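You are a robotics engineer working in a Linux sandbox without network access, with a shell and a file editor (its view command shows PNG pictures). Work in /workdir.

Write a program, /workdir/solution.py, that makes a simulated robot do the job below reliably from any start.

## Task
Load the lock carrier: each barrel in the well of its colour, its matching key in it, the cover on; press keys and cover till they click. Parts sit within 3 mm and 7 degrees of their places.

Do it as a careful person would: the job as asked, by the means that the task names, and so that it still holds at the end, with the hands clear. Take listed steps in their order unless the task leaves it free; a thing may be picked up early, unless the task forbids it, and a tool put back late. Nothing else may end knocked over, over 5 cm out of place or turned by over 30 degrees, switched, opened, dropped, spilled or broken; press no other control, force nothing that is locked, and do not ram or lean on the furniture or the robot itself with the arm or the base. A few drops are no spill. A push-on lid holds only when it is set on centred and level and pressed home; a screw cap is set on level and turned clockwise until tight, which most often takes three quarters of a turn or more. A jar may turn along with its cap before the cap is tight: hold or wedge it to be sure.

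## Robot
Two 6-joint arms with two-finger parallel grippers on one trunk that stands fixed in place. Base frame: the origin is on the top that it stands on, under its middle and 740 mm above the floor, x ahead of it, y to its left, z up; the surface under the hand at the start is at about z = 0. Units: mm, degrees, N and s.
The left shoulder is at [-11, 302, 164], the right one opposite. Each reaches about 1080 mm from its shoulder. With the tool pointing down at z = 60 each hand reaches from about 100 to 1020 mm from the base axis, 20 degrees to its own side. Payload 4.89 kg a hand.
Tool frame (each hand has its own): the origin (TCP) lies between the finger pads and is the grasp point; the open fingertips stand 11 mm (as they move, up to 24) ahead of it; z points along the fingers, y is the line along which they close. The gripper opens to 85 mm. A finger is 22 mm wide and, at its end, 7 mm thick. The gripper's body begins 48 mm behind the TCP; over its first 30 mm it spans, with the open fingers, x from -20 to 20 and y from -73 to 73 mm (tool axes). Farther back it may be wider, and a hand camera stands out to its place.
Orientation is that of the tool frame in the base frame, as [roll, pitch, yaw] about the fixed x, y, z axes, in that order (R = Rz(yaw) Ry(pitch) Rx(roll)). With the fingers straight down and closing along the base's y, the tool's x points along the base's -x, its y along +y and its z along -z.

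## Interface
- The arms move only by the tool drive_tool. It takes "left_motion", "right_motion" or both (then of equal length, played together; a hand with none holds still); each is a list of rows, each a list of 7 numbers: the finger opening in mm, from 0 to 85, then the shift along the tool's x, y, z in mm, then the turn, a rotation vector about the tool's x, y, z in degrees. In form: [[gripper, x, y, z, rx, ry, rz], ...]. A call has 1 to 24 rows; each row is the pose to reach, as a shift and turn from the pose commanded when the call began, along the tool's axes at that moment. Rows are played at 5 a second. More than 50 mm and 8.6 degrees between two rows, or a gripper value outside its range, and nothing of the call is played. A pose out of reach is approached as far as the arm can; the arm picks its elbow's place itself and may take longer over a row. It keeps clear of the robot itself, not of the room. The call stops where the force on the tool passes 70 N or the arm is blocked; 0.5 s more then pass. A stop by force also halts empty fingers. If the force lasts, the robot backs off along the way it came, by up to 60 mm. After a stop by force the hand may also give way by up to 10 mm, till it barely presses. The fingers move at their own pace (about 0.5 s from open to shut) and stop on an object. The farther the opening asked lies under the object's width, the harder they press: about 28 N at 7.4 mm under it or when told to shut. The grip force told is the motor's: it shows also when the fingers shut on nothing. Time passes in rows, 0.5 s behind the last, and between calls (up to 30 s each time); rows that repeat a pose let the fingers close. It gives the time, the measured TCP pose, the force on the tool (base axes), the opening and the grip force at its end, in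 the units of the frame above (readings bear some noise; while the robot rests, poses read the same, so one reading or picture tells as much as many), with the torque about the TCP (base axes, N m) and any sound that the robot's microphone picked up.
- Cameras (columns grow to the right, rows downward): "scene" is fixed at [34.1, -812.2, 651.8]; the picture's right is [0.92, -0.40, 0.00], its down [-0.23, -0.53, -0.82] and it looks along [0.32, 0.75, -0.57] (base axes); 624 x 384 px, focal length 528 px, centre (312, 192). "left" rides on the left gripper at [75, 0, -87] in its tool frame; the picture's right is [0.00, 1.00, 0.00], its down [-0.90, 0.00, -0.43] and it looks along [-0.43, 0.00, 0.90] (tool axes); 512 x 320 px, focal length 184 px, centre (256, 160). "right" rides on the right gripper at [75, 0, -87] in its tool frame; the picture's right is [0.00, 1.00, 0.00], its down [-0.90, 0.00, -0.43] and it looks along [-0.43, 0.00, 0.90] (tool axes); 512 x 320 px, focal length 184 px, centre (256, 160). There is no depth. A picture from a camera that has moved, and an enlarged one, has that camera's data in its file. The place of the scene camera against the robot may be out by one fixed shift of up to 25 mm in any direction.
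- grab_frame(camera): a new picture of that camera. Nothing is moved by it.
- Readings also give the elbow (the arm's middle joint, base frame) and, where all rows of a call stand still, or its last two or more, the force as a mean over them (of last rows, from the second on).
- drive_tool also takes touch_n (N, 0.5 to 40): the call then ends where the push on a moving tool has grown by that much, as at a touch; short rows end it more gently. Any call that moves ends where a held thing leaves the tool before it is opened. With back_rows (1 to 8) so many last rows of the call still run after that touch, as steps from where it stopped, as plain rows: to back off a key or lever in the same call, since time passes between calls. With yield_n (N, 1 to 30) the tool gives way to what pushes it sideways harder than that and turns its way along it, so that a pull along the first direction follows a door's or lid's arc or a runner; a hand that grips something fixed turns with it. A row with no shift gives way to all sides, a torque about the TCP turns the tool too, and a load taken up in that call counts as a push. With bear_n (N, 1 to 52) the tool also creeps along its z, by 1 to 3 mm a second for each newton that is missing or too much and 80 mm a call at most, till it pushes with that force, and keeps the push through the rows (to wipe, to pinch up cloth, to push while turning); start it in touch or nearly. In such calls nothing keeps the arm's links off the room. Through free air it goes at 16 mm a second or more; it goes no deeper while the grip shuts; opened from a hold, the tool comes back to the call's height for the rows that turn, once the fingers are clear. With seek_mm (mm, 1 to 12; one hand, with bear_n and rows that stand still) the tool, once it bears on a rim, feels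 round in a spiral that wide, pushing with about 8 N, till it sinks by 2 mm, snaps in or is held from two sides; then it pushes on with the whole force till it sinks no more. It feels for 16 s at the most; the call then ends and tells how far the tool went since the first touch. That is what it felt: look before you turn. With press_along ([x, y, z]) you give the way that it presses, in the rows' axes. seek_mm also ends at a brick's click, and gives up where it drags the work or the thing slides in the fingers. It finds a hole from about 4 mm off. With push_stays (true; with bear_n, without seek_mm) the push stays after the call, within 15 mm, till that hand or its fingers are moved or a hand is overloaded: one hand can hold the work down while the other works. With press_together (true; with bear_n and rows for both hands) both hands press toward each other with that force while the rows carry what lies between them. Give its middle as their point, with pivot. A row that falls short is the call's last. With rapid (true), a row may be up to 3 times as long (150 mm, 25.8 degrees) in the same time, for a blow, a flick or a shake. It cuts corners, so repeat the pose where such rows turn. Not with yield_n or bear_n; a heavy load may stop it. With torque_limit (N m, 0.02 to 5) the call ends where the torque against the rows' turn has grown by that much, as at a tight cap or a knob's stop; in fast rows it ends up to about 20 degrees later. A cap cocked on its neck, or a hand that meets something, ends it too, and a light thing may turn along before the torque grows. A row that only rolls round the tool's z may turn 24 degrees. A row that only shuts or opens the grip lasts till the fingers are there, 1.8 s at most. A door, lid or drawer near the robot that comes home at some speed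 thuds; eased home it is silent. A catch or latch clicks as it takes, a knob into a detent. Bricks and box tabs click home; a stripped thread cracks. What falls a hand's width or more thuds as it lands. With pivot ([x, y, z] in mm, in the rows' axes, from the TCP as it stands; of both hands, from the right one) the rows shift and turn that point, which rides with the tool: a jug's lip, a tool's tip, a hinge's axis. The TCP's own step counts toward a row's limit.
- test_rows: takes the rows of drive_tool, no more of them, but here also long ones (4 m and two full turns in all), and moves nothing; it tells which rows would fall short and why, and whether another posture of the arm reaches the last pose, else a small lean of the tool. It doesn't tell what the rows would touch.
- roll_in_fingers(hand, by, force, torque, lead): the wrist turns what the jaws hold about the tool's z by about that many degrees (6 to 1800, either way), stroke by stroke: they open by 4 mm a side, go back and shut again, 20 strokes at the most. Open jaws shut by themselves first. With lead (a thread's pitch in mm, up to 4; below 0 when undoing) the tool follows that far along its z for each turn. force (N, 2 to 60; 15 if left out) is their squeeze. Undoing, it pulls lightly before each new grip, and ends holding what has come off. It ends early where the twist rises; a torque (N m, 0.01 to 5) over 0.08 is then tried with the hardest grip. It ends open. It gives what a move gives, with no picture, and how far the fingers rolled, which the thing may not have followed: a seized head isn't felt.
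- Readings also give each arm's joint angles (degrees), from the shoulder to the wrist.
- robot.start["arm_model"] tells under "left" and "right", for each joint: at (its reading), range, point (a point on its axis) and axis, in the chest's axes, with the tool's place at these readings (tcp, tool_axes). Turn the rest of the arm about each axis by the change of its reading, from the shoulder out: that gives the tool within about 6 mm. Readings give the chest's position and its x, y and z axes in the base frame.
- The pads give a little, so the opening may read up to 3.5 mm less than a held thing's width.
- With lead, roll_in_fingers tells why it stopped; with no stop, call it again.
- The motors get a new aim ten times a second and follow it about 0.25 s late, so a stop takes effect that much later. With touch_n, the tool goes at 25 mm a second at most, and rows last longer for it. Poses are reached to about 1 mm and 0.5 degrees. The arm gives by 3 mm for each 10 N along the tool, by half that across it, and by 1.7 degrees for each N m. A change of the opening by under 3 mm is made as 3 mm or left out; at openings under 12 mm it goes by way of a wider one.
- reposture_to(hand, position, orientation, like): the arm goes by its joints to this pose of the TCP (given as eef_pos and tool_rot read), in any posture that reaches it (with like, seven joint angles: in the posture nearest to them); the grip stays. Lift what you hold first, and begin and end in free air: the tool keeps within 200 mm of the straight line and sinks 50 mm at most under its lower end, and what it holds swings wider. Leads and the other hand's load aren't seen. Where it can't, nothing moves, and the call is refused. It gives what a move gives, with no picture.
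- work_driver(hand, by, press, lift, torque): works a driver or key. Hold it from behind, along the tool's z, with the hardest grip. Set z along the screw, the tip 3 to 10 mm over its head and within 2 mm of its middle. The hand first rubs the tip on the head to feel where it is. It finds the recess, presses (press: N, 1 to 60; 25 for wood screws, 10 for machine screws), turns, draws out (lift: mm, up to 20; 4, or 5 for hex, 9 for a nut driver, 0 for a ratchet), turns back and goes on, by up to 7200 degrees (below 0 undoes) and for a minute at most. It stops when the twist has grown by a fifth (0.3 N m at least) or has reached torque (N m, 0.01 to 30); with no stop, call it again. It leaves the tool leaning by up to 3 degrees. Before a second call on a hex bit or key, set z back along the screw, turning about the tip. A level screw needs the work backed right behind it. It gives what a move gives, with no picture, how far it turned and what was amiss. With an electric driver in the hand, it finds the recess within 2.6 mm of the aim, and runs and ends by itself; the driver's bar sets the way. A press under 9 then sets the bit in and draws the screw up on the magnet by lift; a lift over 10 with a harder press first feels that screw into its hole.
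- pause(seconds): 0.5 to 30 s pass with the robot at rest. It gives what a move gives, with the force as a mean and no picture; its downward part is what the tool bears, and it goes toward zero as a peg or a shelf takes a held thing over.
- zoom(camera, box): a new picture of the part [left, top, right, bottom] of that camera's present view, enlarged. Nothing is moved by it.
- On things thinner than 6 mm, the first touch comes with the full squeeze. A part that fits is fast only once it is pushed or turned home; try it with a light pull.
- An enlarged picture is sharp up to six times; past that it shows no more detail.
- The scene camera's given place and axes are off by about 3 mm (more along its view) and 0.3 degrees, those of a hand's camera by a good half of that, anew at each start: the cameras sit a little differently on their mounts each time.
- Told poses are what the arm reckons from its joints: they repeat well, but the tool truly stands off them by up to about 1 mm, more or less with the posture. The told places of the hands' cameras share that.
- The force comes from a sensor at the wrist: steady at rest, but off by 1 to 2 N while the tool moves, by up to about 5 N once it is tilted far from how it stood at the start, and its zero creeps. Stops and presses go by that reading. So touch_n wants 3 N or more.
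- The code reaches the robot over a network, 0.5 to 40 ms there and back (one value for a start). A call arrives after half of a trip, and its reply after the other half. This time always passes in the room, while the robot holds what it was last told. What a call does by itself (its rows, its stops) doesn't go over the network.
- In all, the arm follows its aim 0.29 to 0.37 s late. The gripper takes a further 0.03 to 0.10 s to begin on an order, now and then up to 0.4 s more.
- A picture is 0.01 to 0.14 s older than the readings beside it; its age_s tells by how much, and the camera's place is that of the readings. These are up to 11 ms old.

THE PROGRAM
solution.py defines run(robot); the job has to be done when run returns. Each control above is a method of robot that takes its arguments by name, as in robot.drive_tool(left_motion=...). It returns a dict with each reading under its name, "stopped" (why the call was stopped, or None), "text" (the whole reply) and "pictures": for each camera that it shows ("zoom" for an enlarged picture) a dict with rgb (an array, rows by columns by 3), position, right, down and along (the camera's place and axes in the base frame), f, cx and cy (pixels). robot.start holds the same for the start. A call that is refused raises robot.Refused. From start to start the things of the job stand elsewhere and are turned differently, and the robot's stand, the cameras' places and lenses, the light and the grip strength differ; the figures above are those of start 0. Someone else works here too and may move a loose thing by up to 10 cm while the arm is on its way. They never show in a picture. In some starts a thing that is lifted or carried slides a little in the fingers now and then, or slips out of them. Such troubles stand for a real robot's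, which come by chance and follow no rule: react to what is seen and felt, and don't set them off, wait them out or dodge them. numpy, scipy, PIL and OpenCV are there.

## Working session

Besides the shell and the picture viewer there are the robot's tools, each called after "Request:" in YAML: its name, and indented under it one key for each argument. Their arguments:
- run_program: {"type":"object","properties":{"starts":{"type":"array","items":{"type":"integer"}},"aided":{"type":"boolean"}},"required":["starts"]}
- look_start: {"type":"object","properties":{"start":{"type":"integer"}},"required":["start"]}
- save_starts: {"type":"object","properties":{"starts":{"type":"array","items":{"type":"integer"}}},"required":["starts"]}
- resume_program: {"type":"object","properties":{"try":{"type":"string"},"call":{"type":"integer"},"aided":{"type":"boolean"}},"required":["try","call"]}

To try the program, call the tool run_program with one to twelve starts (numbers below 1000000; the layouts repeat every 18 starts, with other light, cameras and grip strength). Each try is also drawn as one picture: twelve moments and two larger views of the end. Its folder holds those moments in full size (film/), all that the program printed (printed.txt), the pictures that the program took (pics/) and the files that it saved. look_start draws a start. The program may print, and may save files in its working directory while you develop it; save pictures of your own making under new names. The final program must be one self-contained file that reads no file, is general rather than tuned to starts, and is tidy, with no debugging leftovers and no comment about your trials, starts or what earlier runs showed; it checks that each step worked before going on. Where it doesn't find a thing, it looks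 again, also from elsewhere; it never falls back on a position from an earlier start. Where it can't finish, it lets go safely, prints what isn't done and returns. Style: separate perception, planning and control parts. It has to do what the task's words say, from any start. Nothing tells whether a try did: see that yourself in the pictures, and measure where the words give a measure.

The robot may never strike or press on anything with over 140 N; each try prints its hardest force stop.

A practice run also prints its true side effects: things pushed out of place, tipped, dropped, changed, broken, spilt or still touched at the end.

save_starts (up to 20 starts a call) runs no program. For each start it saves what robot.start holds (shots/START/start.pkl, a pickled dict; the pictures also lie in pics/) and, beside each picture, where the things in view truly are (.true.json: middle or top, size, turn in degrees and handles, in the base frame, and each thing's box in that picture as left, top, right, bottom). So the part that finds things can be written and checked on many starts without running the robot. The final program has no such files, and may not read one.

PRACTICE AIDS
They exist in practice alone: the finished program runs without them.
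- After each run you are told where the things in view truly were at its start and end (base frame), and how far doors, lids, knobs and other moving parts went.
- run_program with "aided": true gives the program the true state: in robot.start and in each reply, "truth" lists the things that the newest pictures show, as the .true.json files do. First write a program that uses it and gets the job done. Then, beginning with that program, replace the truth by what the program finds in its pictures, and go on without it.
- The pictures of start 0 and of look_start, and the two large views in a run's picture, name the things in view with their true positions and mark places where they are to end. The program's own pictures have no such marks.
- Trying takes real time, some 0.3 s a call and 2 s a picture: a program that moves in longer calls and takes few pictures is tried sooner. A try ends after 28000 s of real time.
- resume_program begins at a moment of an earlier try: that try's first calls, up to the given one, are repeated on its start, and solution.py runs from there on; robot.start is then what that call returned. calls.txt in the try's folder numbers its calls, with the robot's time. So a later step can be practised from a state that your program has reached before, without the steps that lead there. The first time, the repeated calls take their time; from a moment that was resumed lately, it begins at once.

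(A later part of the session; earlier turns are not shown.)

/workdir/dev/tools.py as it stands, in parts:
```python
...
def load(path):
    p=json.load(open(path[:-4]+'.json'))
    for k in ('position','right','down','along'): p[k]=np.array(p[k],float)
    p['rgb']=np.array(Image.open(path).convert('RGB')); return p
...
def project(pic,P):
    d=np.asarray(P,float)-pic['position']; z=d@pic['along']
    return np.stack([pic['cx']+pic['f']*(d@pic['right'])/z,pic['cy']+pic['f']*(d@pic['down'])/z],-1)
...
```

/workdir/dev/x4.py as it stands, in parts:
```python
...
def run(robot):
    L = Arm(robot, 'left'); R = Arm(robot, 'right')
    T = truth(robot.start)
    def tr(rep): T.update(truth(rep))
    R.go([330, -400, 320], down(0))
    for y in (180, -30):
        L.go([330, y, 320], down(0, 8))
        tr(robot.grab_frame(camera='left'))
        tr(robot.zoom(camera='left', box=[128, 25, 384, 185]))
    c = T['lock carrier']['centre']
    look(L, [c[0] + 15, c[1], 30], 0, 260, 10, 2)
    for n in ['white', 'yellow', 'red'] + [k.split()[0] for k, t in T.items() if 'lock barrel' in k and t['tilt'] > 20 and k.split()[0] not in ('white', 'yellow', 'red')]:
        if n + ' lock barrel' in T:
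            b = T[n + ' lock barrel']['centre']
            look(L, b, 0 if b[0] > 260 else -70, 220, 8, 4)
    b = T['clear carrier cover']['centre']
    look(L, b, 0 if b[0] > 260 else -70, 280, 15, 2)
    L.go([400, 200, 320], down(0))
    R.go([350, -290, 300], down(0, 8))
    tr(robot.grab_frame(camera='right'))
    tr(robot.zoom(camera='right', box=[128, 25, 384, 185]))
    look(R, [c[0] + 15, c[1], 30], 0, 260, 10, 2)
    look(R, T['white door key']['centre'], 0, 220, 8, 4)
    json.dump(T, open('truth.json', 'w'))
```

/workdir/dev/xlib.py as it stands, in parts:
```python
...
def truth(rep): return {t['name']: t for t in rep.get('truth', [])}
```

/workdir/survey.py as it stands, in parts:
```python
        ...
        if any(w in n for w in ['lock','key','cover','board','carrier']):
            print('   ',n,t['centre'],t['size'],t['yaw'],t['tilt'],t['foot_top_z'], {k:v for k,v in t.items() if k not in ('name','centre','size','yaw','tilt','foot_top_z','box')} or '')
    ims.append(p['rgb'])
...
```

```bash
cd /workdir; cat > src/a_geometry.py <<'E'
"""Load the lock carrier: barrels into their wells, keys into the barrels, the cover on top.

The file has five parts: geometry, the shapes of the things, perception, planning and control,
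followed by the job that ties them together. Lengths are in mm, angles in degrees, forces in N.
A pose is a 4 x 4 matrix in the base frame unless its name says otherwise.
"""
import itertools

import cv2
import numpy as np
from scipy import ndimage
from scipy.optimize import least_squares
from scipy.spatial import ConvexHull
from scipy.spatial.transform import Rotation

# ======================================================================================
# Geometry
# ======================================================================================

X, Y, Z = np.eye(3)


def frame(position=(0, 0, 0), rotation=np.eye(3)):
    pose = np.eye(4)
    pose[:3, :3], pose[:3, 3] = rotation, position
    return pose


def shift(x, y, z):
    return frame((x, y, z))


def spin(axis, degrees):
    return frame(rotation=Rotation.from_rotvec(np.radians(degrees) * np.asarray(axis)).as_matrix())


def nudge(step):
    """The pose of a shift followed by a rotation vector (six numbers)."""
    return frame(step[:3], Rotation.from_rotvec(np.radians(step[3:6])).as_matrix())


def inverse(pose):
    return frame(-pose[:3, :3].T @ pose[:3, 3], pose[:3, :3].T)


def offset(start, end):
    """The six numbers for which start @ nudge(numbers) is end."""
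    relative = inverse(start) @ end
    return np.r_[relative[:3, 3], np.degrees(Rotation.from_matrix(relative[:3, :3]).as_rotvec())]


def apart(first, second):
    """The distance and the angle between two poses."""
    step = offset(first, second)
    return np.linalg.norm(step[:3]), np.linalg.norm(step[3:])


def carry(pose, points):
    """Points taken from a frame into its parent; a stack of poses gives a stack of points."""
    if pose.ndim == 2:
        return np.asarray(points) @ pose[:3, :3].T + pose[:3, 3]
    return np.asarray(points) @ pose[:, :3, :3].transpose(0, 2, 1) + pose[:, None, :3, 3]


def raised(pose, height):
    return shift(0, 0, height) @ pose


def unit(vectors):
    return vectors / np.maximum(np.linalg.norm(vectors, axis=-1, keepdims=True), 1e-9)


def heading(vector):
    return np.degrees(np.arctan2(vector[1], vector[0]))


def lean(pose):
    """The angle between the z axis of a pose and the vertical."""
    return np.degrees(np.arccos(np.clip(pose[2, 2], -1, 1)))


def levelled(pose):
    return frame(pose[:3, 3]) @ spin(Z, heading(pose[:3, 0]))


def between(start, end, count):
    """So many poses along the straight way from start (left out) to end."""
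    step = offset(start, end)
    return [start @ nudge(step * k / count) for k in range(1, count + 1)]


def grid(*axes):
    return np.array(list(itertools.product(*axes)), float)
E
cat > src/b_shapes.py <<'E'


# ======================================================================================
# Shapes
# ======================================================================================

COLOURS = ("red", "blue", "green", "yellow", "purple", "white")

BARREL_HEIGHT, SLEEVE_FOOT, KEYWAY_Y = 41.0, 25.0, 8.0
KEY_HEAD, KEY_BLADE = 24.0, 20.0
PLATE_TOP, CARRIER_TOP, WELL_FLOOR = 16.0, 34.0, 10.0
WELL_X = np.arange(-90.0, 91.0, 36.0)
COVER_TOP, HANDLE_TOP = 75.0, 93.0
BOARD_TOP, KEY_SHOULDER = 9.0, 30.0


class Solid:
    """A convex body."""

    def __init__(self, corners, paint=None):
        self.corners, self.paint = np.asarray(corners, float), paint
        self.hull = ConvexHull(self.corners)
        self.planes = np.unique(self.hull.equations.round(5), axis=0)

    def moved(self, pose):
        return Solid(carry(pose, self.corners), self.paint)

    def distance(self, points):
        """A lower bound of the distance to the body; negative inside."""
        return (points @ self.planes[:, :3].T + self.planes[:, 3]).max(-1)

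    def hides(self, points, eye, margin=0.0):
        """Which points lie behind the body, grown by the margin, as seen from the eye."""
        at_eye = self.planes[:, :3] @ eye + self.planes[:, 3] - margin
        slope = (points - eye) @ self.planes[:, :3].T
        with np.errstate(divide="ignore", invalid="ignore"):
            crossing = -at_eye / slope
        enters = np.where(slope < 0, crossing, 0).max(-1)
        leaves = np.where(slope >= 0, crossing, 1).min(-1)
        return np.maximum(enters, 0) < np.minimum(leaves, 1)

    def surface(self, spacing):
        """Evenly spread points of the surface, their normals and the area that each stands for."""
        triangles = self.corners[self.hull.simplices]
        sides = triangles[:, 1:] - triangles[:, :1]
        areas = np.linalg.norm(np.cross(sides[:, 0], sides[:, 1]), axis=1) / 2
        count = int(areas.sum() / spacing ** 2) + 1
        index = np.arange(count) + 0.5
        chosen = np.searchsorted(np.cumsum(areas), index * areas.sum() / count)
        weights = np.outer(index, (0.7548777, 0.5698403)) % 1
        weights = np.where(weights.sum(1, keepdims=True) > 1, 1 - weights, weights)
        points = triangles[chosen, 0] + np.einsum("ij,ijk->ik", weights, sides[chosen])
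        return points, self.hull.equations[chosen, :3], np.full(count, areas.sum() / count)

    def edges(self):
        """Each edge as its two ends and the normals of the faces that meet in it."""
        normals = self.hull.equations[:, :3]
        for face, (corners, neighbours) in enumerate(zip(self.hull.simplices, self.hull.neighbors)):
            for k, other in enumerate(neighbours):
                if other > face and normals[face] @ normals[other] < 0.9999:
                    yield (*self.corners[np.delete(corners, k)], normals[face], normals[other])


def box(xs, ys, zs, paint=None):
    return Solid(grid(xs, ys, zs), paint)


def rounded_box(xs, ys, zs, radius, paint):
    ball = unit(grid(*[(-1, -0.4, 0, 0.4, 1)] * 3))
    ball = ball[np.abs(ball).sum(1) > 0.5]
    middles = grid(*[(low + radius, high - radius) for low, high in (xs, ys, zs)])
    return Solid(np.unique((middles[:, None] + radius * ball).reshape(-1, 3).round(4), axis=0), paint)


def ring(radius, y, sides=32):
    angles = np.arange(sides) * 2 * np.pi / sides
    return np.c_[radius * np.cos(angles), y + radius * np.sin(angles)]


def rectangle(x, y, width, length):
    return np.array([x, y]) + np.array([(-1, -1), (1, -1), (1, 1), (-1, 1)]) * (width / 2, length / 2)


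def at_height(outline, z):
    return np.c_[outline, np.full(len(outline), z)]


def prism(outline, low, high, paint=None):
    return Solid(np.r_[at_height(outline, low), at_height(outline, high)], paint)


class Shape:
    """A thing made of convex solids, with flat marks (outline, height, paint) on its upper faces.

    It is kept as painted points of its surface, which serve to find it in a picture, and as
    points along its edges, which serve to measure it.
    """

    def __init__(self, solids, marks=(), spacing=2.0, edge_spacing=1.0, outlined=None):
        self.solids = solids
        self.corners = np.concatenate([solid.corners for solid in solids])
        self.middle = (self.corners.min(0) + self.corners.max(0)) / 2
        self.radius = np.linalg.norm(self.corners - self.middle, axis=1).max()
        self.spacing = spacing
        self._sample_surface(marks, spacing)
        self._sample_edges(solids if outlined is None else outlined, marks, edge_spacing)

    def _buried(self, points, depth):
        return np.any([solid.distance(points) < -depth for solid in self.solids], axis=0)

    def _sample_surface(self, marks, spacing):
        painted = [solid for solid in self.solids if solid.paint]
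        samples = [solid.surface(spacing) for solid in painted]
        points, normals, areas = (np.concatenate(part) for part in zip(*samples))
        paints = np.repeat([solid.paint for solid in painted], [len(s[0]) for s in samples]).astype(object)
        for outline, z, paint in marks:
            paints[prism(outline, z - 0.1, z + 0.1).distance(points) < 0] = paint
        bare = ~self._buried(points + 0.3 * normals, 0.01)
        order = np.random.default_rng(0).permutation(np.flatnonzero(bare))
        self.points, self.normals, self.areas, self.paints = (a[order] for a in (points, normals, areas, paints))

    def _sample_edges(self, solids, marks, spacing):
        edges = [(*edge, edge[2] @ edge[3] < 0.6) for solid in solids for edge in solid.edges()]
        for outline, z, _ in marks:
            corners = at_height(outline, z)
            edges += [(a, b, Z, Z, True) for a, b in zip(corners, np.roll(corners, 1, axis=0))]
        rows = []
        for a, b, first, second, sharp in edges:
            count = max(1, round(np.linalg.norm(b - a) / spacing))
            rows += [np.r_[a + (b - a) * (k + 0.5) / count, unit(b - a), first, second, sharp] for k in range(count)]
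        rows = np.array(rows)
        rows = rows[~self._buried(rows[:, :3] + 0.15 * unit(rows[:, 6:9] + rows[:, 9:12]), 0.01)]
        self.edge_points, self.edge_tangents = rows[:, :3], rows[:, 3:6]
        self.edge_normals, self.edge_sharp = rows[:, 6:12].reshape(-1, 2, 3), rows[:, 12] > 0

    def visible_edges(self, eye):
        """The edge points that show from an eye in the shape's frame: creases and the outline."""
        facing = np.einsum("ijk,ik->ij", self.edge_normals, eye - self.edge_points) > 0
        shown = np.flatnonzero(np.where(self.edge_sharp, facing.any(1), facing[:, 0] != facing[:, 1]))
        for solid in self.solids:
            if solid.paint:
                shown = shown[~solid.hides(self.edge_points[shown], eye, -0.05)]
        return shown

    def resting(self, rotation):
        """The shape turned like this, with its middle over the origin and its foot at z = 0."""
        middle = carry(rotation, self.middle)
        return shift(-middle[0], -middle[1], -carry(rotation, self.corners)[:, 2].min()) @ rotation


def barrel_shape():
    """Origin in the middle of the foot, the round end with the keyway toward +y."""
    def profile(less):
        return ring(8.5 - less, KEYWAY_Y), np.r_[ring(5 - less / 2, -11.5 + less / 2, 16), rectangle(0, 0, 10 - less, 8)]
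    solids = [prism(outline, 0, SLEEVE_FOOT, "brass") for outline in profile(0)]
    solids += [prism(outline, SLEEVE_FOOT, BARREL_HEIGHT, "own") for outline in profile(0.2)]
    marks = [(ring(6.6, KEYWAY_Y), BARREL_HEIGHT, "brass"), (rectangle(0, KEYWAY_Y, 5.65, 11.1), BARREL_HEIGHT, "hole")]
    return Shape(solids, marks, spacing=1.8)


def key_shape():
    """Origin at the shoulder, the blade toward -z, the flat sides facing along x."""
    blade = np.r_[grid((-1.25, 1.25), (-4, 4), (0, 3 - KEY_BLADE)), grid((-1.25, 1.25), (-1.8, 1.8), [-KEY_BLADE])]
    return Shape([rounded_box((-3.5, 3.5), (-11, 11), (0, KEY_HEAD), 2.2, "own"), Solid(blade, "steel")], spacing=1.4)


def carrier_shape():
    """Origin in the middle of the foot, the wells in a row along x, their wide ends toward +y."""
    plate = box((-124.6, 124.6), (-44.8, 44.8), (0, PLATE_TOP), "dark")
    block = box((-113, 113), (-24, 24), (PLATE_TOP, CARRIER_TOP), "dark")
    marks = [(rectangle(x, y, 26.1, 5.6), CARRIER_TOP, "label") for x in WELL_X for y in (-21, 21)]
    marks += [(rectangle(x, -36, 26.1, 14.5), PLATE_TOP, "label") for x in WELL_X]
    return Shape([plate, block], marks, spacing=3.0, edge_spacing=2.5, outlined=[])


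def cover_shape():
    """Origin in the middle of the open rim. Only the handle is opaque."""
    handle = rounded_box((-35, 35), (-7, 7), (COVER_TOP, HANDLE_TOP), 2.0, "maroon")
    return Shape([handle, box((-117, 117), (-28, 28), (0, COVER_TOP))], spacing=2.0, edge_spacing=1.5, outlined=[handle])


BARREL, KEY, CARRIER, COVER = barrel_shape(), key_shape(), carrier_shape(), cover_shape()


def fingertip(opening):
    """How far the fingertips stand ahead of the TCP."""
    return np.sqrt(57.0 ** 2 - (opening / 2 - 5.5) ** 2) - 32.4


def finger_solids(opening):
    """The fingers and their links in the tool frame."""
    tip, half = fingertip(opening), opening / 2
    pad = grid((-11, 11), (half, half + 7.5), (tip - 38, tip))
    back = grid((-7.5, 7.5), (half + 7, half + 13), (tip - 38, tip - 5))
    link = np.r_[grid((-14, 14), (half + 1, half + 20), [tip - 37]), grid((-17, 17), [half + 32], [tip - 47]),
                 grid((-20, 20), (8, 69), [-80])]
    return [Solid(corners * (1, side, 1)) for corners in (pad, back, link) for side in (1, -1)]


PALM = box((-20, 20), (-42, 42), (-98, -47))
HAND_BODY = [PALM, prism(ring(38, 0, 12), -215, -96), box((-56, -28), (-18, 18), (-124, -80)),
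             box((-14, 14), (-14, 14), (-14, 14)).moved(shift(81, 0, -99) @ spin(Y, -25.5)),
             Solid(np.r_[grid([36], (-7, 7), (-127, -112)), grid([72], (-7, 7), (-112, -97))])]
E
cat > dev/c1.py <<'E'
import sys; sys.path.insert(0,'/workdir/dev')
import time; t0=time.time()
exec(open('/workdir/src/a_geometry.py').read()+open('/workdir/src/b_shapes.py').read())
print(time.time()-t0,[(len(s.points),len(s.edge_points)) for s in (BARREL,KEY,CARRIER,COVER)])
from tools import load, project, glob, json
import matplotlib; matplotlib.use('Agg'); import matplotlib.pyplot as plt
fig,ax=plt.subplots(2,2,figsize=(15,12))
def lab(x): 
    l=np.log(x+0.004); return np.stack([l[...,0]-l[...,1],l[...,2]-l[...,1],np.log(x.max(-1)+.004)],-1)
data={}
for run in sorted(glob.glob('/workdir/runs/00[67]_*')):
    T=json.load(open(run+'/truth.json')); tabs=[]
    for f in sorted(glob.glob(run+'/pics/*.png')):
        if '/000_' in f: continue
        p=load(f); L=cv2.GaussianBlur((p['rgb']/255.)**2.2,(0,0),1.0); c=lab(L)
        m=(c[...,2]>-1.5)&(c[...,0]>-.1)&(c[...,0]<.45)&(c[...,1]<-.1)&(c[...,1]>-.7)
        h,xe,ye=np.histogram2d(c[...,0][m],c[...,1][m],bins=30,range=[[-.1,.5],[-.7,-.1]])
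        i,j=np.unravel_index(ndimage.gaussian_filter(h,1).argmax(),h.shape)
        sel=m&(abs(c[...,0]-xe[i]-.01)<.04)&(abs(c[...,1]-ye[j]-.01)<.04)
        t=np.median(c[sel],0) if sel.sum()>100 else np.zeros(3); tabs.append(t)
        if p['f']<300: ref=t; continue
        for n,th in T.items():
            col=n.split()[0]
            if 'lock barrel' in n and th['tilt']==0: S=BARREL; pose=frame([*th['centre'][:2],th['foot_top_z'][0]])@spin(Z,th['yaw'])
            elif 'door key' in n: S=KEY; pose=frame([*th['centre'][:2],30])@spin(Z,th['yaw'])
            elif n=='lock carrier': S=CARRIER; pose=frame([*th['centre'][:2],0])@spin(Z,th['yaw'])
            elif 'cover' in n: S=COVER; pose=frame(th['centre'])@spin(Z,th['yaw'])@spin(X,th['tilt'])@shift(0,0,-46.5)
            else: continue
            if p['f']<600 and S in (BARREL,KEY): continue
            P=carry(pose,S.points); uv=project(p,P); face=((S.normals@pose[:3,:3].T)*unit(p['position']-P)).sum(1)
            ok=(face>.3)&(uv[:,0]>3)&(uv[:,0]<508)&(uv[:,1]>3)&(uv[:,1]<200)
            for s in S.solids:
                if s.paint: ok&=~s.hides(S.points,carry(inverse(pose),p['position']),-.1)
            g=cv2.morphologyEx(c.astype('f4'),cv2.MORPH_GRADIENT,np.ones((3,3))).max(-1)
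            for k in np.flatnonzero(ok)[:150]:
                u,v=uv[k].astype(int)
                if g[v,u]>.25: continue
                pa=S.paints[k]
                if pa=='own': pa=col+('' if S is BARREL else '_k')
                if pa=='label': pa=COLOURS[int(round((S.points[k,0]+90)/36))]+'_l'
                data.setdefault(pa,[]).append(np.r_[c[v,u,:2]-ref[:2],c[v,u,2]-t[2]])
    print(run[-8:],' '.join('%.2f/%.2f/%.1f'%tuple(t) for t in tabs))
for k,v in sorted(data.items()):
    v=np.array(v); col={'brass':'peru','dark':'k','hole':'m','white':'c','steel':'gray','yellow':'gold'}.get(k.split('_')[0],k.split('_')[0])
    if k in('steel','hole'): continue
    ax[0,0].plot(v[:,0],v[:,1],'.',ms=2,color=col); ax[0,1].plot(v[:,1],v[:,2],'.',ms=2,color=col)
    print(k,len(v),np.percentile(v,[15,50,85],axis=0).T.round(2).tolist())
ax[0,0].grid();ax[0,1].grid(); fig.delaxes(ax[1,0]); fig.delaxes(ax[1,1]); plt.savefig('/workdir/pics/m1.png',bbox_inches='tight',dpi=90)
E
python3 dev/c1.py
```

```text
0.7167117595672607 [(1318, 1820), (967, 1256), (7266, 480), (952, 1422)]Traceback (most recent call last):
  File "/workdir/dev/c1.py", line 6, in <module>
    import matplotlib; matplotlib.use('Agg'); import matplotlib.pyplot as plt
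    ^^^^^^^^^^^^^^^^^
ModuleNotFoundError: No module named 'matplotlib'
```

```bash
cd /workdir; python3 - <<'E'
s=open('dev/c1.py').read()
s=s.replace("import matplotlib; matplotlib.use('Agg'); import matplotlib.pyplot as plt\nfig,ax=plt.subplots(2,2,figsize=(15,12))\n","")
s=s[:s.index("for k,v in sorted(data")]+'''for k,v in sorted(data.items()):
    v=np.array(v)
    if k in('steel','hole'): continue
    print(k,len(v),np.percentile(v,[12,50,88],axis=0).T.round(2).tolist())
'''
open('dev/c1.py','w').write(s)
E
python3 dev/c1.py
```

```text
0.4148139953613281 [(1318, 1820), (967, 1256), (7266, 480), (952, 1422)]
_start20 0.21/-0.34/-0.5 0.21/-0.34/-0.7 0.20/-0.34/-0.7 0.21/-0.34/-0.6 0.21/-0.33/-0.7 0.22/-0.34/-0.8 0.22/-0.35/-0.7 0.22/-0.36/-0.6 0.20/-0.34/-0.7 0.17/-0.32/-0.3 0.17/-0.31/-0.5 0.17/-0.31/-0.3 0.17/-0.31/-0.6
_start22 0.13/-0.31/-0.8 0.13/-0.31/-0.6 0.13/-0.31/-0.7 0.14/-0.31/-0.9 0.14/-0.30/-0.7 0.13/-0.31/-0.8 0.14/-0.32/-0.8 0.14/-0.30/-0.9 0.13/-0.31/-0.6 0.11/-0.30/-0.7 0.11/-0.29/-0.9 0.11/-0.29/-0.7 0.11/-0.28/-0.8
_start25 0.15/-0.28/-0.2 0.15/-0.28/-0.6 0.15/-0.28/-0.4 0.15/-0.28/-0.5 0.15/-0.28/-0.4 0.14/-0.27/-0.4 0.15/-0.27/-0.4 0.15/-0.28/-0.4 0.15/-0.28/-0.4 0.14/-0.28/-0.3 0.18/-0.27/-0.7 0.18/-0.27/-0.7 0.18/-0.27/-0.7 0.17/-0.25/-0.5
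_start28 0.22/-0.46/-0.9 0.22/-0.45/-0.9 0.22/-0.46/-0.9 0.22/-0.45/-0.8 0.22/-0.45/-1.0 0.23/-0.46/-1.2 0.22/-0.45/-0.8 0.23/-0.46/-1.0 0.22/-0.45/-0.9 0.18/-0.45/-0.8 0.17/-0.43/-0.8 0.18/-0.43/-0.8 0.18/-0.44/-0.9
_start19 0.23/-0.35/-0.8 0.23/-0.35/-0.8 0.23/-0.35/-0.8 0.23/-0.35/-0.8 0.24/-0.35/-0.9 0.23/-0.36/-0.7 0.24/-0.35/-0.7 0.24/-0.34/-0.8 0.23/-0.35/-0.8 0.14/-0.31/-0.6 0.13/-0.31/-0.6 0.15/-0.31/-0.7 0.13/-0.30/-0.7
_start32 0.16/-0.39/-0.6 0.16/-0.38/-0.4 0.15/-0.38/-0.2 0.17/-0.39/-0.5 0.17/-0.39/-0.4 0.17/-0.41/-0.7 0.17/-0.39/-0.6 0.17/-0.40/-0.6 0.16/-0.37/-0.5 0.17/-0.40/-0.7 0.16/-0.38/-0.4 0.15/-0.35/-0.5 0.15/-0.34/-0.4 0.16/-0.35/-0.5 0.15/-0.34/-0.3
_start33 0.21/-0.35/-1.1 0.21/-0.35/-1.1 0.21/-0.36/-1.0 0.21/-0.35/-1.1 0.21/-0.35/-1.0 0.21/-0.34/-1.3 0.21/-0.34/-1.3 0.21/-0.35/-1.3 0.20/-0.35/-1.1 0.14/-0.33/-0.1 0.14/-0.33/-0.4 0.14/-0.32/-0.3 0.13/-0.32/-0.3
_start35 0.21/-0.43/-0.5 0.20/-0.43/-0.7 0.20/-0.43/-0.5 0.21/-0.42/-0.5 0.21/-0.43/-0.7 0.21/-0.43/-0.6 0.20/-0.41/-0.7 0.21/-0.41/-0.7 0.21/-0.42/-0.8 0.20/-0.42/-0.3 0.15/-0.35/-0.8 0.14/-0.34/-0.5 0.15/-0.35/-0.9 0.15/-0.34/-0.8
blue 16 [[-0.85, 0.08, 0.12], [-0.43, -0.37, 1.43], [-2.42, -2.27, -1.17]]
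blue_k 439 [[-0.76, -0.65, 0.13], [-0.22, 1.27, 1.34], [-1.39, -0.3, -0.06]]
blue_l 97 [[-0.79, -0.73, -0.69], [1.3, 1.35, 1.39], [-0.87, -0.64, -0.33]]
brass 347 [[-0.13, 0.09, 0.17], [-0.84, -0.41, 0.29], [-2.6, -2.21, 0.41]]
dark 2856 [[-0.2, -0.18, -0.13], [0.33, 0.38, 0.41], [-2.78, -2.0, -1.6]]
green 77 [[-1.74, -1.49, -0.93], [-0.63, -0.51, -0.4], [-1.53, -0.61, -0.49]]
green_k 108 [[-1.44, -0.03, 0.17], [-0.46, -0.36, -0.29], [-0.84, -0.6, 0.01]]
green_l 157 [[-1.44, -1.35, -1.23], [-0.44, -0.41, -0.34], [-1.27, -0.99, -0.61]]
maroon 1564 [[1.08, 1.23, 1.4], [0.52, 0.57, 0.62], [-0.74, -0.54, -0.37]]
purple 29 [[0.09, 0.49, 0.51], [0.42, 1.59, 1.63], [-0.62, -0.43, -0.29]]
purple_k 105 [[0.14, 0.38, 0.44], [-0.26, 1.42, 1.48], [-0.59, -0.42, 0.05]]
purple_l 92 [[0.36, 0.42, 0.48], [1.41, 1.49, 1.57], [-1.18, -0.77, -0.49]]
red 296 [[0.14, 1.91, 2.03], [0.02, 0.41, 0.43], [-0.11, 0.29, 0.34]]
red_l 29 [[-0.13, 1.98, 2.08], [0.35, 0.39, 0.42], [-1.64, -0.11, 0.16]]
white 373 [[-0.18, -0.15, -0.13], [0.26, 0.3, 0.33], [0.46, 0.61, 0.92]]
white_k 450 [[-0.17, -0.14, 0.09], [-0.07, 0.29, 0.33], [-0.33, 0.33, 0.52]]
white_l 26 [[-0.16, -0.15, -0.14], [0.29, 0.3, 0.33], [0.14, 0.31, 0.51]]
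yellow 176 [[-0.0, 0.08, 0.18], [-2.03, -1.64, -1.17], [0.42, 0.52, 0.65]]
yellow_l 111 [[0.17, 0.2, 0.22], [-1.96, -1.81, -1.68], [-0.08, 0.11, 0.29]]
```

```bash
cd /workdir; cat > src/c_vision.py <<'E'


# ======================================================================================
# Perception: pictures
# ======================================================================================

PICTURE_SIZE = np.array([512, 320])
TABLE_TINT = np.exp([0.15, 0.0, -0.30])

# Hue (middle, half width) and saturation (rising from, to, falling from, to) in log-chroma.
PAINTS = {"red": (3, 22, 1.1, 1.7, 8, 9), "maroon": (11, 22, 0.6, 0.95, 1.65, 2.0),
          "purple": (64, 24, 0.5, 0.9, 8, 9), "blue": (119, 22, 0.45, 0.8, 8, 9),
          "green": (211, 35, 0.5, 0.9, 8, 9), "yellow": (277, 20, 1.15, 1.75, 8, 9),
          "brass": (283, 26, 0.45, 0.85, 1.4, 2.2), "table": (297, 30, 0.16, 0.24, 0.43, 0.52)}


def ramp(values, low, high):
    return np.clip((values - low) / (high - low), 0, 1)


def linear_light(rgb):
    return (np.asarray(rgb, np.float32) / 255) ** 2.2


def log_chroma(light):
    logs = np.log(cv2.GaussianBlur(light, (0, 0), 0.8) + 0.002)
    return logs[..., 0] - logs[..., 1], logs[..., 2] - logs[..., 1], logs.max(-1)


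def camera_pose(picture):
    axes = np.array([picture["right"], picture["down"], picture["along"]], float).T
    return frame(picture["position"], Rotation.from_matrix(axes).as_matrix())


class Eye:
    """A hand's camera: its told mount, the error of that mount and its colour cast."""

    def __init__(self, picture, tool):
        self.mount = inverse(tool) @ camera_pose(picture)
        self.focal = picture["f"]
        self.error = np.zeros(6)
        self.calibrated = False
        self.cast = np.ones(3, np.float32)

    def balance(self, picture):
        """Take the colour cast from a wide picture in which the table is the largest beige thing."""
        red, blue, level = log_chroma(linear_light(picture["rgb"]))
        beige = (level > -2.2) & (level < -0.03) & (abs(red - 0.18) < 0.3) & (abs(blue + 0.42) < 0.3)
        if beige.mean() < 0.05:
            return
        counts, reds, blues = np.histogram2d(red[beige], blue[beige], 30)
        row, column = np.unravel_index(ndimage.gaussian_filter(counts, 1).argmax(), counts.shape)
        beige &= (abs(red - reds[row]) < 0.06) & (abs(blue - blues[column]) < 0.06)
        self.cast = (np.exp([np.median(red[beige]), 0, np.median(blue[beige])]) / TABLE_TINT).astype(np.float32)


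class View:
    """One picture of a hand's camera."""

    def __init__(self, eye, picture, opening):
        self.eye = eye
        self.told = camera_pose(picture)
        self.tool = self.told @ inverse(eye.mount)
        self.focal, self.centre = picture["f"], np.array([picture["cx"], picture["cy"]])
        self.light = linear_light(picture["rgb"]) / eye.cast
        self.size = np.array(self.light.shape[1::-1])
        self.hand = finger_solids(opening) + [PALM]
        red, blue, self.level = log_chroma(self.light)
        self.hue, self.saturation = np.degrees(np.arctan2(blue, red)), np.hypot(red, blue)
        self.free = self._beside_hand()
        self._maps = {}
        table = self.free & (self._tinted("table") > 0.5) & (self.level > -2.5)
        self.level -= np.median(self.level[table]) if table.mean() > 0.03 else np.percentile(self.level, 99) - 0.3

    @property
    def pose(self):
        return self.told @ nudge(self.eye.error)

    @property
    def position(self):
        return self.pose[:3, 3]

    def project(self, points, pose=None):
        local = carry(inverse(self.pose if pose is None else pose), points)
        return self.centre + self.focal * local[..., :2] / np.maximum(local[..., 2:], 1.0)

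    def meet(self, pixels, height):
        """Where the rays of these pixels meet a level plane."""
        pose, slopes = self.pose, (np.asarray(pixels, float) - self.centre) / self.focal
        rays = slopes @ pose[:3, :2].T + pose[:3, 2]
        return pose[:3, 3] + rays * ((height - pose[2, 3]) / np.minimum(rays[..., 2], -0.02))[..., None]

    def scale(self, point):
        """Pixels per mm at a point."""
        return self.focal / max(carry(inverse(self.pose), point)[2], 20.0)

    def _beside_hand(self):
        covered = np.zeros(self.light.shape[:2], np.uint8)
        for solid in self.hand:
            pixels = self.project(carry(self.tool, solid.corners))
            cv2.fillConvexPoly(covered, cv2.convexHull(np.clip(pixels, -9999, 9999).astype(np.int32)), 1)
        return cv2.dilate(covered, np.ones((3, 3), np.uint8), iterations=1 if self.eye.calibrated else 4) == 0

    def _tinted(self, paint):
        hue, width, *steps = PAINTS[paint]
        away = np.abs((self.hue - hue + 180) % 360 - 180)
        return (ramp(away, width * 1.3, width * 0.7) * ramp(self.saturation, *steps[:2])
                * ramp(self.saturation, steps[3], steps[2]))

    def _likeness(self, paint):
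        grey = ramp(self.saturation, 0.26, 0.15)
        if paint == "white":
            return grey * ramp(self.level, -1.1, -0.5)
        if paint == "steel":
            return grey * ramp(self.level, -1.9, -1.3)
        if paint == "dark":
            return ramp(self.saturation, 0.7, 0.4) * ramp(self.level, -0.9, -1.4)
        if paint == "hole":
            return np.maximum(ramp(self.level, -0.6, -1.3), 0.6 * self.paint("brass"))
        if paint == "label":
            return np.max([self.paint(colour) for colour in COLOURS], axis=0)
        lit = ramp(self.level, -1.2, -0.8) if paint == "table" else ramp(self.level, -4.2, -3.4)
        return self._tinted(paint) * lit

    def paint(self, paint, blur=0):
        """How much each pixel looks like a paint, from 0 to 1."""
        if (paint, blur) not in self._maps:
            self._maps[paint, blur] = (cv2.GaussianBlur(self.paint(paint), (0, 0), blur) if blur
                                       else self._likeness(paint).astype(np.float32))
        return self._maps[paint, blur]

    def lookup(self, points):
        """The rows and columns of points, and which of them are in the picture and beside the hand."""
        pixels = np.floor(self.project(points))
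        inside = ((pixels >= 0) & (pixels < self.size)).all(-1)
        columns, rows = np.moveaxis(np.clip(pixels, 0, self.size - 1).astype(int), -1, 0)
        return rows, columns, inside & self.free[rows, columns]

    def hidden(self, points, others):
        """Which points lie behind the hand or behind the other things (shape and pose)."""
        behind = np.zeros(len(points), bool)
        bodies = [(self.hand, self.tool, 0.3)]
        bodies += [([s for s in shape.solids if s.paint], pose, 0.6) for shape, pose in others]
        for solids, pose, margin in bodies:
            local, eye = carry(inverse(pose), points), carry(inverse(pose), self.position)
            for solid in solids:
                behind |= solid.hides(local, eye, margin)
        return behind

    def blobs(self, paint, height, least, most):
        """The middles (pixels) of the patches of a paint whose area, at that height, is in range."""
        mask = ((self.paint(paint) > 0.5) & self.free).astype(np.uint8)
        _, _, stats, middles = cv2.connectedComponentsWithStats(mask)
        found = []
        for pixels, middle in zip(stats[1:, cv2.CC_STAT_AREA], middles[1:] + 0.5):
            place = self.meet(middle, height)
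            if pixels >= 5 and on_table(place) and least < pixels / self.scale(place) ** 2 < most:
                found.append((pixels, middle))
        return [middle for _, middle in sorted(found, key=lambda item: -item[0])[:25]]


def on_table(point):
    """Whether a point is in the stretch of table that the hands work on."""
    return 0 < point[0] < 640 and abs(point[1]) < 560


# ======================================================================================
# Perception: matching shapes by their paints
# ======================================================================================

PAINT_WEIGHTS = {"own": 1.0, "maroon": 1.0, "brass": 0.6, "hole": 1.0, "steel": 0.2, "dark": 0.3, "label": 1.5}


def paint_areas(views, shape, colour, poses, count):
    """For each paint and pose: the area that should show in the views, and the part that does."""
    points, normals = carry(poses, shape.points[:count]), shape.normals[:count] @ poses[:, :3, :3].transpose(0, 2, 1)
    areas = shape.areas[:count] * len(shape.points) / points.shape[1]
    result = {paint: np.zeros((2, len(poses))) for paint in set(shape.paints[:count])}
    for view in views:
        rows, columns, seen = view.lookup(points)
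        shown = areas * seen * np.maximum((normals * unit(view.position - points)).sum(-1), 0) / len(views)
        blur = round(0.25 * shape.spacing * view.scale(points[0, 0]))
        for paint, sums in result.items():
            part = shape.paints[:count] == paint
            likeness = view.paint(colour if paint == "own" else paint, blur)[rows[:, part], columns[:, part]]
            sums += shown[:, part].sum(1), (shown[:, part] * likeness).sum(1)
    return result


def paint_score(views, shape, colour, poses, count):
    """The area that bears the right paint less the area that doesn't."""
    return sum(PAINT_WEIGHTS[paint] * (right - 0.42 * shown)
               for paint, (shown, right) in paint_areas(views, shape, colour, poses, count).items())


def paint_match(views, shape, colour, pose):
    """For each paint: the area that should show, and the share of it that does."""
    return {paint: (shown[0], right[0] / max(shown[0], 1e-6))
            for paint, (shown, right) in paint_areas(views, shape, colour, pose[None], len(shape.points)).items()}


def improve(views, shape, colour, pose, spread, axes=np.eye(4), rounds=7, count=700):
    """The best pose near the given one. The spread is along and about the axes of a frame."""
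    random = np.random.default_rng(1)
    pivot = frame(carry(pose, shape.middle), axes[:3, :3])
    mean, spread = np.zeros(6), np.asarray(spread, float)
    for _ in range(rounds):
        steps = mean + spread * random.standard_normal((90, 6))
        steps[0] = mean
        moves = np.tile(np.eye(4), (len(steps), 1, 1))
        moves[:, :3, :3], moves[:, :3, 3] = Rotation.from_rotvec(np.radians(steps[:, 3:])).as_matrix(), steps[:, :3]
        best = steps[np.argsort(-paint_score(views, shape, colour, pivot @ moves @ inverse(pivot) @ pose, count))[:12]]
        mean, spread = best[:6].mean(0), 0.3 * spread + 0.8 * best.std(0)
    pose = pivot @ nudge(mean) @ inverse(pivot) @ pose
    return paint_score(views, shape, colour, pose[None], len(shape.points))[0], pose


def guesses_at(view, pixel, anchor, rests, step):
    """Every resting pose and heading that puts the anchor point of a shape on the ray of a pixel."""
    turns = np.array([spin(Z, angle) for angle in np.arange(0, 360, step)])
    poses = (turns[None] @ np.array(rests)[:, None]).reshape(-1, 4, 4)
    anchors = carry(poses, [anchor])[:, 0]
    poses[:, :3, 3] += view.meet(np.tile(pixel, (len(poses), 1)), anchors[:, 2]) - anchors
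    return poses


def best_guesses(views, shape, colour, guesses, keep):
    """The most promising of many poses, each improved on the table's plane, the best first."""
    scores = np.concatenate([paint_score(views, shape, colour, guesses[k:k + 400], 260)
                             for k in range(0, len(guesses), 400)])
    chosen = []
    for index in np.argsort(-scores)[:40 * keep]:
        gaps = [apart(guesses[index], other) for other in chosen]
        if len(chosen) < keep and all(distance > 8 or angle > 35 for distance, angle in gaps):
            chosen.append(guesses[index])
    improved = [improve(views, shape, colour, pose, (3, 3, 0, 0, 0, 9), rounds=5, count=450) for pose in chosen]
    return sorted(improved, key=lambda item: -item[0])


# ======================================================================================
# Perception: measuring shapes by their edges
# ======================================================================================

class Trace:
    """Where the edges of a shape lie in a view, searched within a reach (mm) of a guess."""

    def __init__(self, view, shape, pose, reach, others=()):
        self.view = view
        shown = shape.visible_edges(carry(inverse(pose), view.position))
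        world = carry(pose, shape.edge_points[shown])
        pixels = view.project(world)
        along = view.project(world + 0.1 * shape.edge_tangents[shown] @ pose[:3, :3].T) - pixels
        self.scale = view.scale(carry(pose, shape.middle))
        keep = ((pixels > 4) & (pixels < view.size - 4)).all(1) & ~view.hidden(world, others)
        keep &= np.linalg.norm(along, axis=1) > 0.02 * self.scale
        self.points, pixels, along = shape.edge_points[shown][keep], pixels[keep], unit(along[keep])
        self.normals = along[:, ::-1] * (1, -1)
        self.reach = max(reach * self.scale, 1.6)
        offsets, self.weights = self._search(pixels, along) if keep.any() else (np.zeros(0), np.zeros(0))
        self.pixels = pixels + offsets[:, None] * self.normals

    def _search(self, pixels, along):
        steps = np.arange(-np.ceil(self.reach) - 4, np.ceil(self.reach) + 4.1, 0.5)
        lines = pixels[:, None] + steps[:, None] * self.normals[:, None] - 0.5
        profile = np.mean([cv2.remap(self.view.light, (lines + side * along[:, None]).astype(np.float32), None,
                                     cv2.INTER_CUBIC, borderMode=cv2.BORDER_REPLICATE) for side in (-1, 0, 1)], axis=0)
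        slope = np.linalg.norm(ndimage.gaussian_filter1d(profile, 1.8, axis=1, order=1), axis=2)
        brightness = np.linalg.norm(ndimage.gaussian_filter1d(profile, 4, axis=1), axis=2)
        contrast = slope / (brightness + 0.03)
        peak = (slope > np.roll(slope, 1, 1)) & (slope >= np.roll(slope, -1, 1)) & (np.abs(steps) <= self.reach)
        merit = peak * np.sqrt(contrast) * np.exp(-0.7 * (steps / self.reach) ** 2)
        rows, best = np.arange(len(pixels)), merit.argmax(1).clip(1, len(steps) - 2)
        before, at, after = (slope[rows, best + k] for k in (-1, 0, 1))
        fine = np.clip(0.25 * (before - after) / np.minimum(before - 2 * at + after, -1e-9), -0.5, 0.5)
        return steps[best] + fine, peak[rows, best] * ramp(contrast[rows, best], 0.008, 0.04)

    def misses(self, pose, camera=None):
        return ((self.view.project(carry(pose, self.points), camera) - self.pixels) * self.normals).sum(1)

    def residuals(self, pose, camera=None):
        """Robust misses, weighted so that a view counts as some dozens of independent readings."""
        width = max(self.reach / 4, 0.5)
        misses = self.misses(pose, camera) / width
        worth = self.weights * 200 / max(self.weights.sum(), 100)
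        return np.sign(misses) * width * np.sqrt(np.log1p(misses ** 2) * worth)

    def support(self, pose):
        """The share of the edge points that have an edge of the picture on them."""
        close = np.abs(self.misses(pose)) < max(0.8, 0.2 * self.scale)
        return float(np.sum(close & (self.weights > 0.2)) / max(len(close), 20))


def measure(views, shape, pose, spread, axes=np.eye(4), expected=None, reaches=(1.3, 0.8, 0.5), others=()):
    """The pose that fits the edges best, and their support.

    The spread tells how far the pose is likely to be from the expected one, along and about
    the axes of a frame.
    """
    expected = pose if expected is None else expected
    pivot = frame(carry(expected, shape.middle), axes[:3, :3])
    rest = inverse(pivot) @ expected
    step = offset(pivot, pose @ inverse(rest))
    for reach in reaches:
        traces = [Trace(view, shape, pivot @ nudge(step) @ rest, reach, others) for view in views]

        def residuals(trial):
            placed = pivot @ nudge(trial) @ rest
            return np.concatenate([trace.residuals(placed) for trace in traces] + [trial / spread])

        step = least_squares(residuals, step, method="lm", diff_step=1e-5, xtol=1e-4, ftol=1e-4, max_nfev=120).x
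    pose = pivot @ nudge(step) @ rest
    return pose, max(trace.support(pose) for trace in traces)


def calibrate(eye, views, carrier, others):
    """Find the error of a camera's mount from views of the carrier. Gives the carrier and the worst support."""
    poses = [measure([view], CARRIER, improve([view], CARRIER, None, carrier, (2, 2, 0, 0, 0, 0.7), count=2500)[1],
                     (9, 9, 9, 2, 2, 3), reaches=(2.5, 1.3, 0.7), others=others)[0] for view in views]
    traces = [Trace(view, CARRIER, pose, 0.7, others) for view, pose in zip(views, poses)]
    carrier = levelled(shift(0, 0, -carrier[2, 3]) @ carrier)

    def residuals(trial):
        placed = carrier @ nudge(trial[6:])
        return np.concatenate([0.3 * trace.misses(placed, trace.view.told @ nudge(trial[:6]))
                               * trace.weights * (np.abs(trace.misses(pose)) < 1) for trace, pose in zip(traces, poses)]
                              + [trial / (2, 2, 2, 0.25, 0.25, 0.25, 9, 9, 0.7, 0.1, 0.1, 5)])

    solution = least_squares(residuals, np.r_[eye.error, np.zeros(6)], method="lm").x
    placed = carrier @ nudge(solution[6:])
    mismatch = max(np.median(np.abs(trace.misses(placed, trace.view.told @ nudge(solution[:6])))) / trace.scale
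                   if len(trace.points) > 40 else np.inf for trace in traces)
    return solution[:6], placed, mismatch
E
cat > src/d_things.py <<'E'


# ======================================================================================
# Perception: finding the things
# ======================================================================================

LIES_FLAT = spin(X, 90) @ spin(Z, 90 + np.degrees(np.arcsin(3.5 / 19.5)))
LIES_FLIPPED = spin(X, 90) @ spin(Z, -90 - np.degrees(np.arcsin(3.5 / 19.5)))


def rests_of(shape, rotations, heights):
    return [raised(shape.resting(rotation), height) for rotation in rotations for height in heights]


class Kind:
    """What is known of a kind of thing: its shape, how it can rest, and how it is told from others."""

    def __init__(self, name, shape, rests, anchor, patch, needs):
        self.name, self.shape, self.rests = name, shape, rests
        self.anchor, self.patch, self.needs = np.array(anchor, float), patch, needs


BARRELS = Kind("barrel", BARREL,
               rests_of(BARREL, (np.eye(4), LIES_FLAT, LIES_FLIPPED, spin(X, -90), spin(X, 180)), (0, BOARD_TOP)),
               anchor=(0, 0, 35), patch=(40, 1800), needs={"own": (90, 0.55), "brass": (0, 0.4)})
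KEYS = Kind("key", KEY, [raised(np.eye(4), KEY_SHOULDER)] + rests_of(KEY, [spin(Y, 90)], (0, KEY_SHOULDER)),
            anchor=(0, 0, 14), patch=(30, 1000), needs={"own": (80, 0.55)})
COVERS = Kind("cover", COVER, rests_of(COVER, (np.eye(4), spin(X, 90)), (0, BOARD_TOP)),
              anchor=(0, 0, 84), patch=(300, 3500), needs={"maroon": (500, 0.6)})


def looks_right(views, kind, colour, pose):
    """Whether the views show the paints of a thing where they should be."""
    match = paint_match(views, kind.shape, colour, pose)
    return all(match[paint][0] >= area and (match[paint][1] >= share or match[paint][0] < 20)
               for paint, (area, share) in kind.needs.items())


def candidates(views, kind, colour, allowed, keep=8):
    """Resting poses at which the views show a thing, the likeliest first."""
    guesses = [guesses_at(view, pixel, kind.anchor, kind.rests, 20) for view in views
               for pixel in view.blobs(colour, 25, *kind.patch) if allowed(view, pixel)]
    if not guesses:
        return []
    return [(score, pose) for score, pose in best_guesses(views, kind.shape, colour, np.concatenate(guesses), keep)
            if score > 0 and looks_right(views, kind, colour, pose)]


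def pin_down(view, kind, colour, guesses, others):
    """The exact pose of a thing in a close view, from the guess that fits best, or None."""
    best = None
    for guess in guesses:
        _, pose = improve([view], kind.shape, colour, guess, (1, 1, 0, 0, 0, 3))
        pose, support = measure([view], kind.shape, pose, (3, 3, 4, 3, 3, 8), others=others)
        merit = paint_score([view], kind.shape, colour, pose[None], 2000)[0] * (0.15 + support)
        if looks_right([view], kind, colour, pose) and support > 0.3 and (best is None or merit > best[0]):
            best = merit, pose
    return None if best is None else settle(view, kind, best[1], others)


def settle(view, kind, pose, others):
    """Measure again as resting on a known surface, if the thing seems to do so."""
    middle = carry(pose, kind.shape.middle)
    for rest in kind.rests:
        turned = pose[:3, :3] @ rest[:3, :3].T
        resting = shift(middle[0], middle[1], 0) @ spin(Z, heading(turned[:, 0])) @ rest
        if lean(turned) < 6 and abs(carry(resting, kind.shape.middle)[2] - middle[2]) < 3.5:
            return measure([view], kind.shape, pose, (5, 5, 0.3, 0.2, 0.2, 10), expected=resting,
                           reaches=(0.8, 0.5), others=others)[0]
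    return pose


def search_carrier(view):
    """The carrier's pose in a view that shows most of it, or None."""
    guesses = [guesses_at(view, pixel, (x, y, z), [np.eye(4)], 6)
               for colour in COLOURS[:5] for pixel in view.blobs(colour, CARRIER_TOP, 60, 700)[:4]
               for x in WELL_X for y, z in ((21, CARRIER_TOP), (-36, PLATE_TOP))]
    if not guesses:
        return None
    guesses = np.concatenate(guesses)
    scores = np.concatenate([paint_score([view], CARRIER, None, guesses[k:k + 200], 700)
                             for k in range(0, len(guesses), 200)])
    trials = [guesses[index] @ turn for index in np.argsort(-scores)[:4] for turn in (np.eye(4), spin(Z, 180))]
    _, pose = max((improve([view], CARRIER, None, pose, (4, 4, 0, 0, 0, 3), count=2000) for pose in trials),
                  key=lambda item: item[0])
    return follow_carrier(view, pose, ())


def follow_carrier(view, guess, others):
    """The carrier's exact pose if it is within a few mm of the guess, or None."""
    spread = (5, 5, 0.5, 0.1, 0.1, 3) if view.eye.calibrated else (5, 5, 3, 0.4, 0.4, 3)
    expected = levelled(shift(0, 0, -guess[2, 3]) @ guess)
    pose, support = measure([view], CARRIER, guess, spread, expected=expected, reaches=(2.5, 1.2, 0.6), others=others)
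    return pose if support > 0.55 else None


def read_wells(view, carrier):
    """The x of each colour's well in the carrier's frame, from the marks beside the wells, or None."""
    likeness = []
    for x in WELL_X:
        rows, columns, seen = view.lookup(carry(carrier, grid(x + np.arange(-9, 10, 3), (-21, 21), [CARRIER_TOP])))
        likeness.append([view.paint(colour)[rows, columns][seen].sum() / max(seen.sum(), 4) for colour in COLOURS])
    wells = np.argmax(likeness, axis=0)
    if len(set(wells)) < len(COLOURS) or np.max(likeness, axis=0).min() < 0.35:
        return None
    return dict(zip(COLOURS, WELL_X[wells]))
E
cat > dev/off.py <<'E'
import sys,time,json,glob,os; sys.path.insert(0,'/workdir/dev')
exec(''.join(open(f).read() for f in sorted(glob.glob('/workdir/src/[a-z]_*.py'))))
from tools import load
from PIL import Image
MOUNT=frame((75,0,-87),np.array([[0,1,0],[-.9026,0,-.4305],[-.4305,0,.9026]]).T)
def mkeye(p):
    e=Eye(p,camera_pose(p)@inverse(MOUNT)); e.balance(p); return e
def draw(view,items,s=1):
    im=(np.clip(view.light,0,1)**(1/2.2)*255).astype('u1'); im=cv2.resize(im,None,fx=s,fy=s,interpolation=cv2.INTER_CUBIC)
    for shape,pose in items:
        if pose is None: continue
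        sh=shape.visible_edges(carry(inverse(pose),view.position))
        P=shape.edge_points[sh]
        if shape is COVER: P=np.r_[P,np.concatenate([np.linspace(a,b,40) for a,b,_,_ in COVER.solids[1].edges()])]
        for u,v in view.project(carry(pose,P))*s:
            if 0<=u<im.shape[1] and 0<=v<im.shape[0]: im[int(v),int(u)]=(255,0,255)
    return im
def tile(ims,cols,path):
    h,w=ims[0].shape[:2]; ims=ims+[np.zeros_like(ims[0])]*(-len(ims)%cols)
    Image.fromarray(np.vstack([np.hstack(ims[k:k+cols]) for k in range(0,len(ims),cols)])).save(path)
def desc(shape,pose):
    return 'None' if pose is None else '%s yaw %.1f lean %.1f'%(carry(pose,shape.middle).round(1).tolist(),heading(pose[:3,0]),lean(pose))
E
cat > dev/t1.py <<'E'
exec(open('/workdir/dev/off.py').read())
ims=[]
for run in sorted(glob.glob('/workdir/runs/00[67]_*')):
    T=json.load(open(run+'/truth.json')); fs=[f for f in sorted(glob.glob(run+'/pics/*.png')) if '/000_' not in f]
    ps=[load(f) for f in fs]; L=mkeye(ps[0]); R=mkeye(ps[-4])
    V=[View(L,p,85) for p in ps[:-4]]+[View(R,p,85) for p in ps[-4:]]
    t0=time.time(); c=search_carrier(V[2]); c2=search_carrier(V[4]); tc=time.time()-t0
    e=lambda shape,pose,n: 'MISS' if pose is None else '%.0f/%.0f/%.0f'%(np.linalg.norm(carry(pose,shape.middle)-T[n]['centre']),((heading(pose[:3,0])-T[n]['yaw']+180)%360-180) if T[n]['tilt']==0 or shape is COVER else 0,lean(pose)-T[n]['tilt'])
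    print(run[-7:],'carrier',e(CARRIER,c,'lock carrier'),e(CARRIER,c2,'lock carrier'),round(tc,1),list((read_wells(V[4],c2) or {}).values())==list(WELL_X))
    def allowed(view,pixel):
        p=view.meet(pixel,25); return CARRIER.solids[0].distance(carry(inverse(c2),p*[1,1,0]+[0,0,5]))>3 and p[0]<500
    out=[];out2=[]; t0=time.time()
    for kind,nm,views in [(BARRELS,'lock barrel',V[:4]),(KEYS,'door key',V[-4:-2]),(COVERS,'',V[:4])]:
        for col in (COLOURS if kind is not COVERS else ['maroon']):
            n=f'{col} {nm}' if nm else 'clear carrier cover'
            if n not in T: continue
            cs=candidates(views,kind,col,lambda v,p:allowed(v,p) and (kind is not KEYS or v.meet(p,40)[1]<-150))
            out.append(col[0]+':'+e(kind.shape,cs[0][1] if cs else None,n))
            for v in V:
                u=v.project(np.array(T[n]['centre']))
                if v.focal>(600 if nm else 300) and np.linalg.norm(u-(256,160))<15:
                    cs=candidates([v],kind,col,lambda v,p:True); pose=pin_down(v,kind,col,[p for _,p in cs[:4]],())
                    out2.append(col[0]+':'+e(kind.shape,pose,n)); ims.append(draw(v,[(kind.shape,pose)])[40:280,106:406])
    print('   ',' '.join(out)); print('   close',' '.join(out2),round(time.time()-t0,1))
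tile(ims[:25],5,'/workdir/pics/m1.png')
E
python3 dev/t1.py
```

```text
start20 carrier 5/0/0 3/-0/0 5.0 True
    r:506/142/0 b:MISS g:2/0/0 y:MISS p:MISS w:3/3/0 r:MISS b:MISS g:4/18/0 y:2/178/0 p:4/11/0 w:4/165/0 m:5/-2/0
   close r:MISS y:2/0/-0 w:2/-0/0 w:11/0/2 m:50/1/90 10.5
start22 carrier 2/-0/0 0/0/0 4.4 True
    r:MISS b:MISS g:1/-4/0 y:4/0/-0 p:MISS w:MISS r:MISS b:MISS g:3/17/0 y:4/172/0 p:4/-175/0 w:2/-4/0 m:1/0/-0
   close r:1/0/0 y:3/0/1 w:MISS w:4/-180/0 m:10/0/0 10.4
start25 carrier 4/-1/0 2/-1/0 4.6 True
    r:MISS b:MISS g:MISS y:MISS p:MISS w:4/0/-0 r:MISS b:MISS g:MISS y:MISS p:MISS w:4/171/0 m:3/-1/-0
   close r:2/1/0 b:3/0/1 y:2/0/0 w:3/0/1 w:5/176/0 m:81/-180/0 11.2
start28 carrier 2/-0/0 2/0/0 4.3 True
    r:MISS b:MISS g:2/0/0 y:2/2/0 p:MISS w:MISS r:MISS b:MISS g:2/13/0 y:4/4/0 p:3/6/0 w:2/7/0 m:3/-1/0
   close r:1/0/0 y:1/1/0 w:0/0/0 w:4/-180/0 m:40/0/90 10.7
start19 carrier 4/0/0 3/0/0 4.2 True
    r:MISS b:3/-3/0 g:2/-5/0 y:3/-2/0 p:455/-96/90 w:MISS r:MISS b:MISS g:0/-6/0 y:1/-177/0 p:2/171/0 w:250/165/90 m:4/-0/-0
   close r:3/-1/0 y:3/1/0 w:2/0/0 w:3/174/0 m:9/-0/0 11.0
start32 carrier 2/0/0 3/0/0 4.4 True
    r:345/149/90 b:3/0/-0 g:10/2/0 y:9/175/180 p:3/0/-0 w:MISS r:MISS b:MISS g:3/11/0 y:MISS p:4/-174/0 w:4/-160/0 m:9/-0/-0
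   close r:2/1/0 b:5/0/2 y:3/-0/0 p:5/0/-2 w:MISS w:4/180/0 m:9/0/-0 11.3
start33 carrier 1/-0/0 2/-0/0 4.7 True
    r:3/0/-0 b:MISS g:2/3/0 y:4/0/-0 p:358/-128/90 w:MISS r:MISS b:MISS g:3/174/0 y:1/1/0 p:1/-11/0 w:1/-2/0 m:4/-0/-0
   close r:3/0/0 y:3/0/0 w:2/2/0 w:1/-180/0 m:76/179/0 11.5
start35 carrier 3/-0/0 3/0/0 4.8 True
    r:MISS b:MISS g:3/-5/0 y:4/0/-0 p:4/0/-0 w:MISS r:MISS b:MISS g:4/13/0 y:1/171/0 p:4/2/0 w:1/178/0 m:12/-1/-0
   close r:MISS y:5/0/-0 p:4/0/0 w:5/1/1 w:2/-180/0 m:3/0/0 11.7
```

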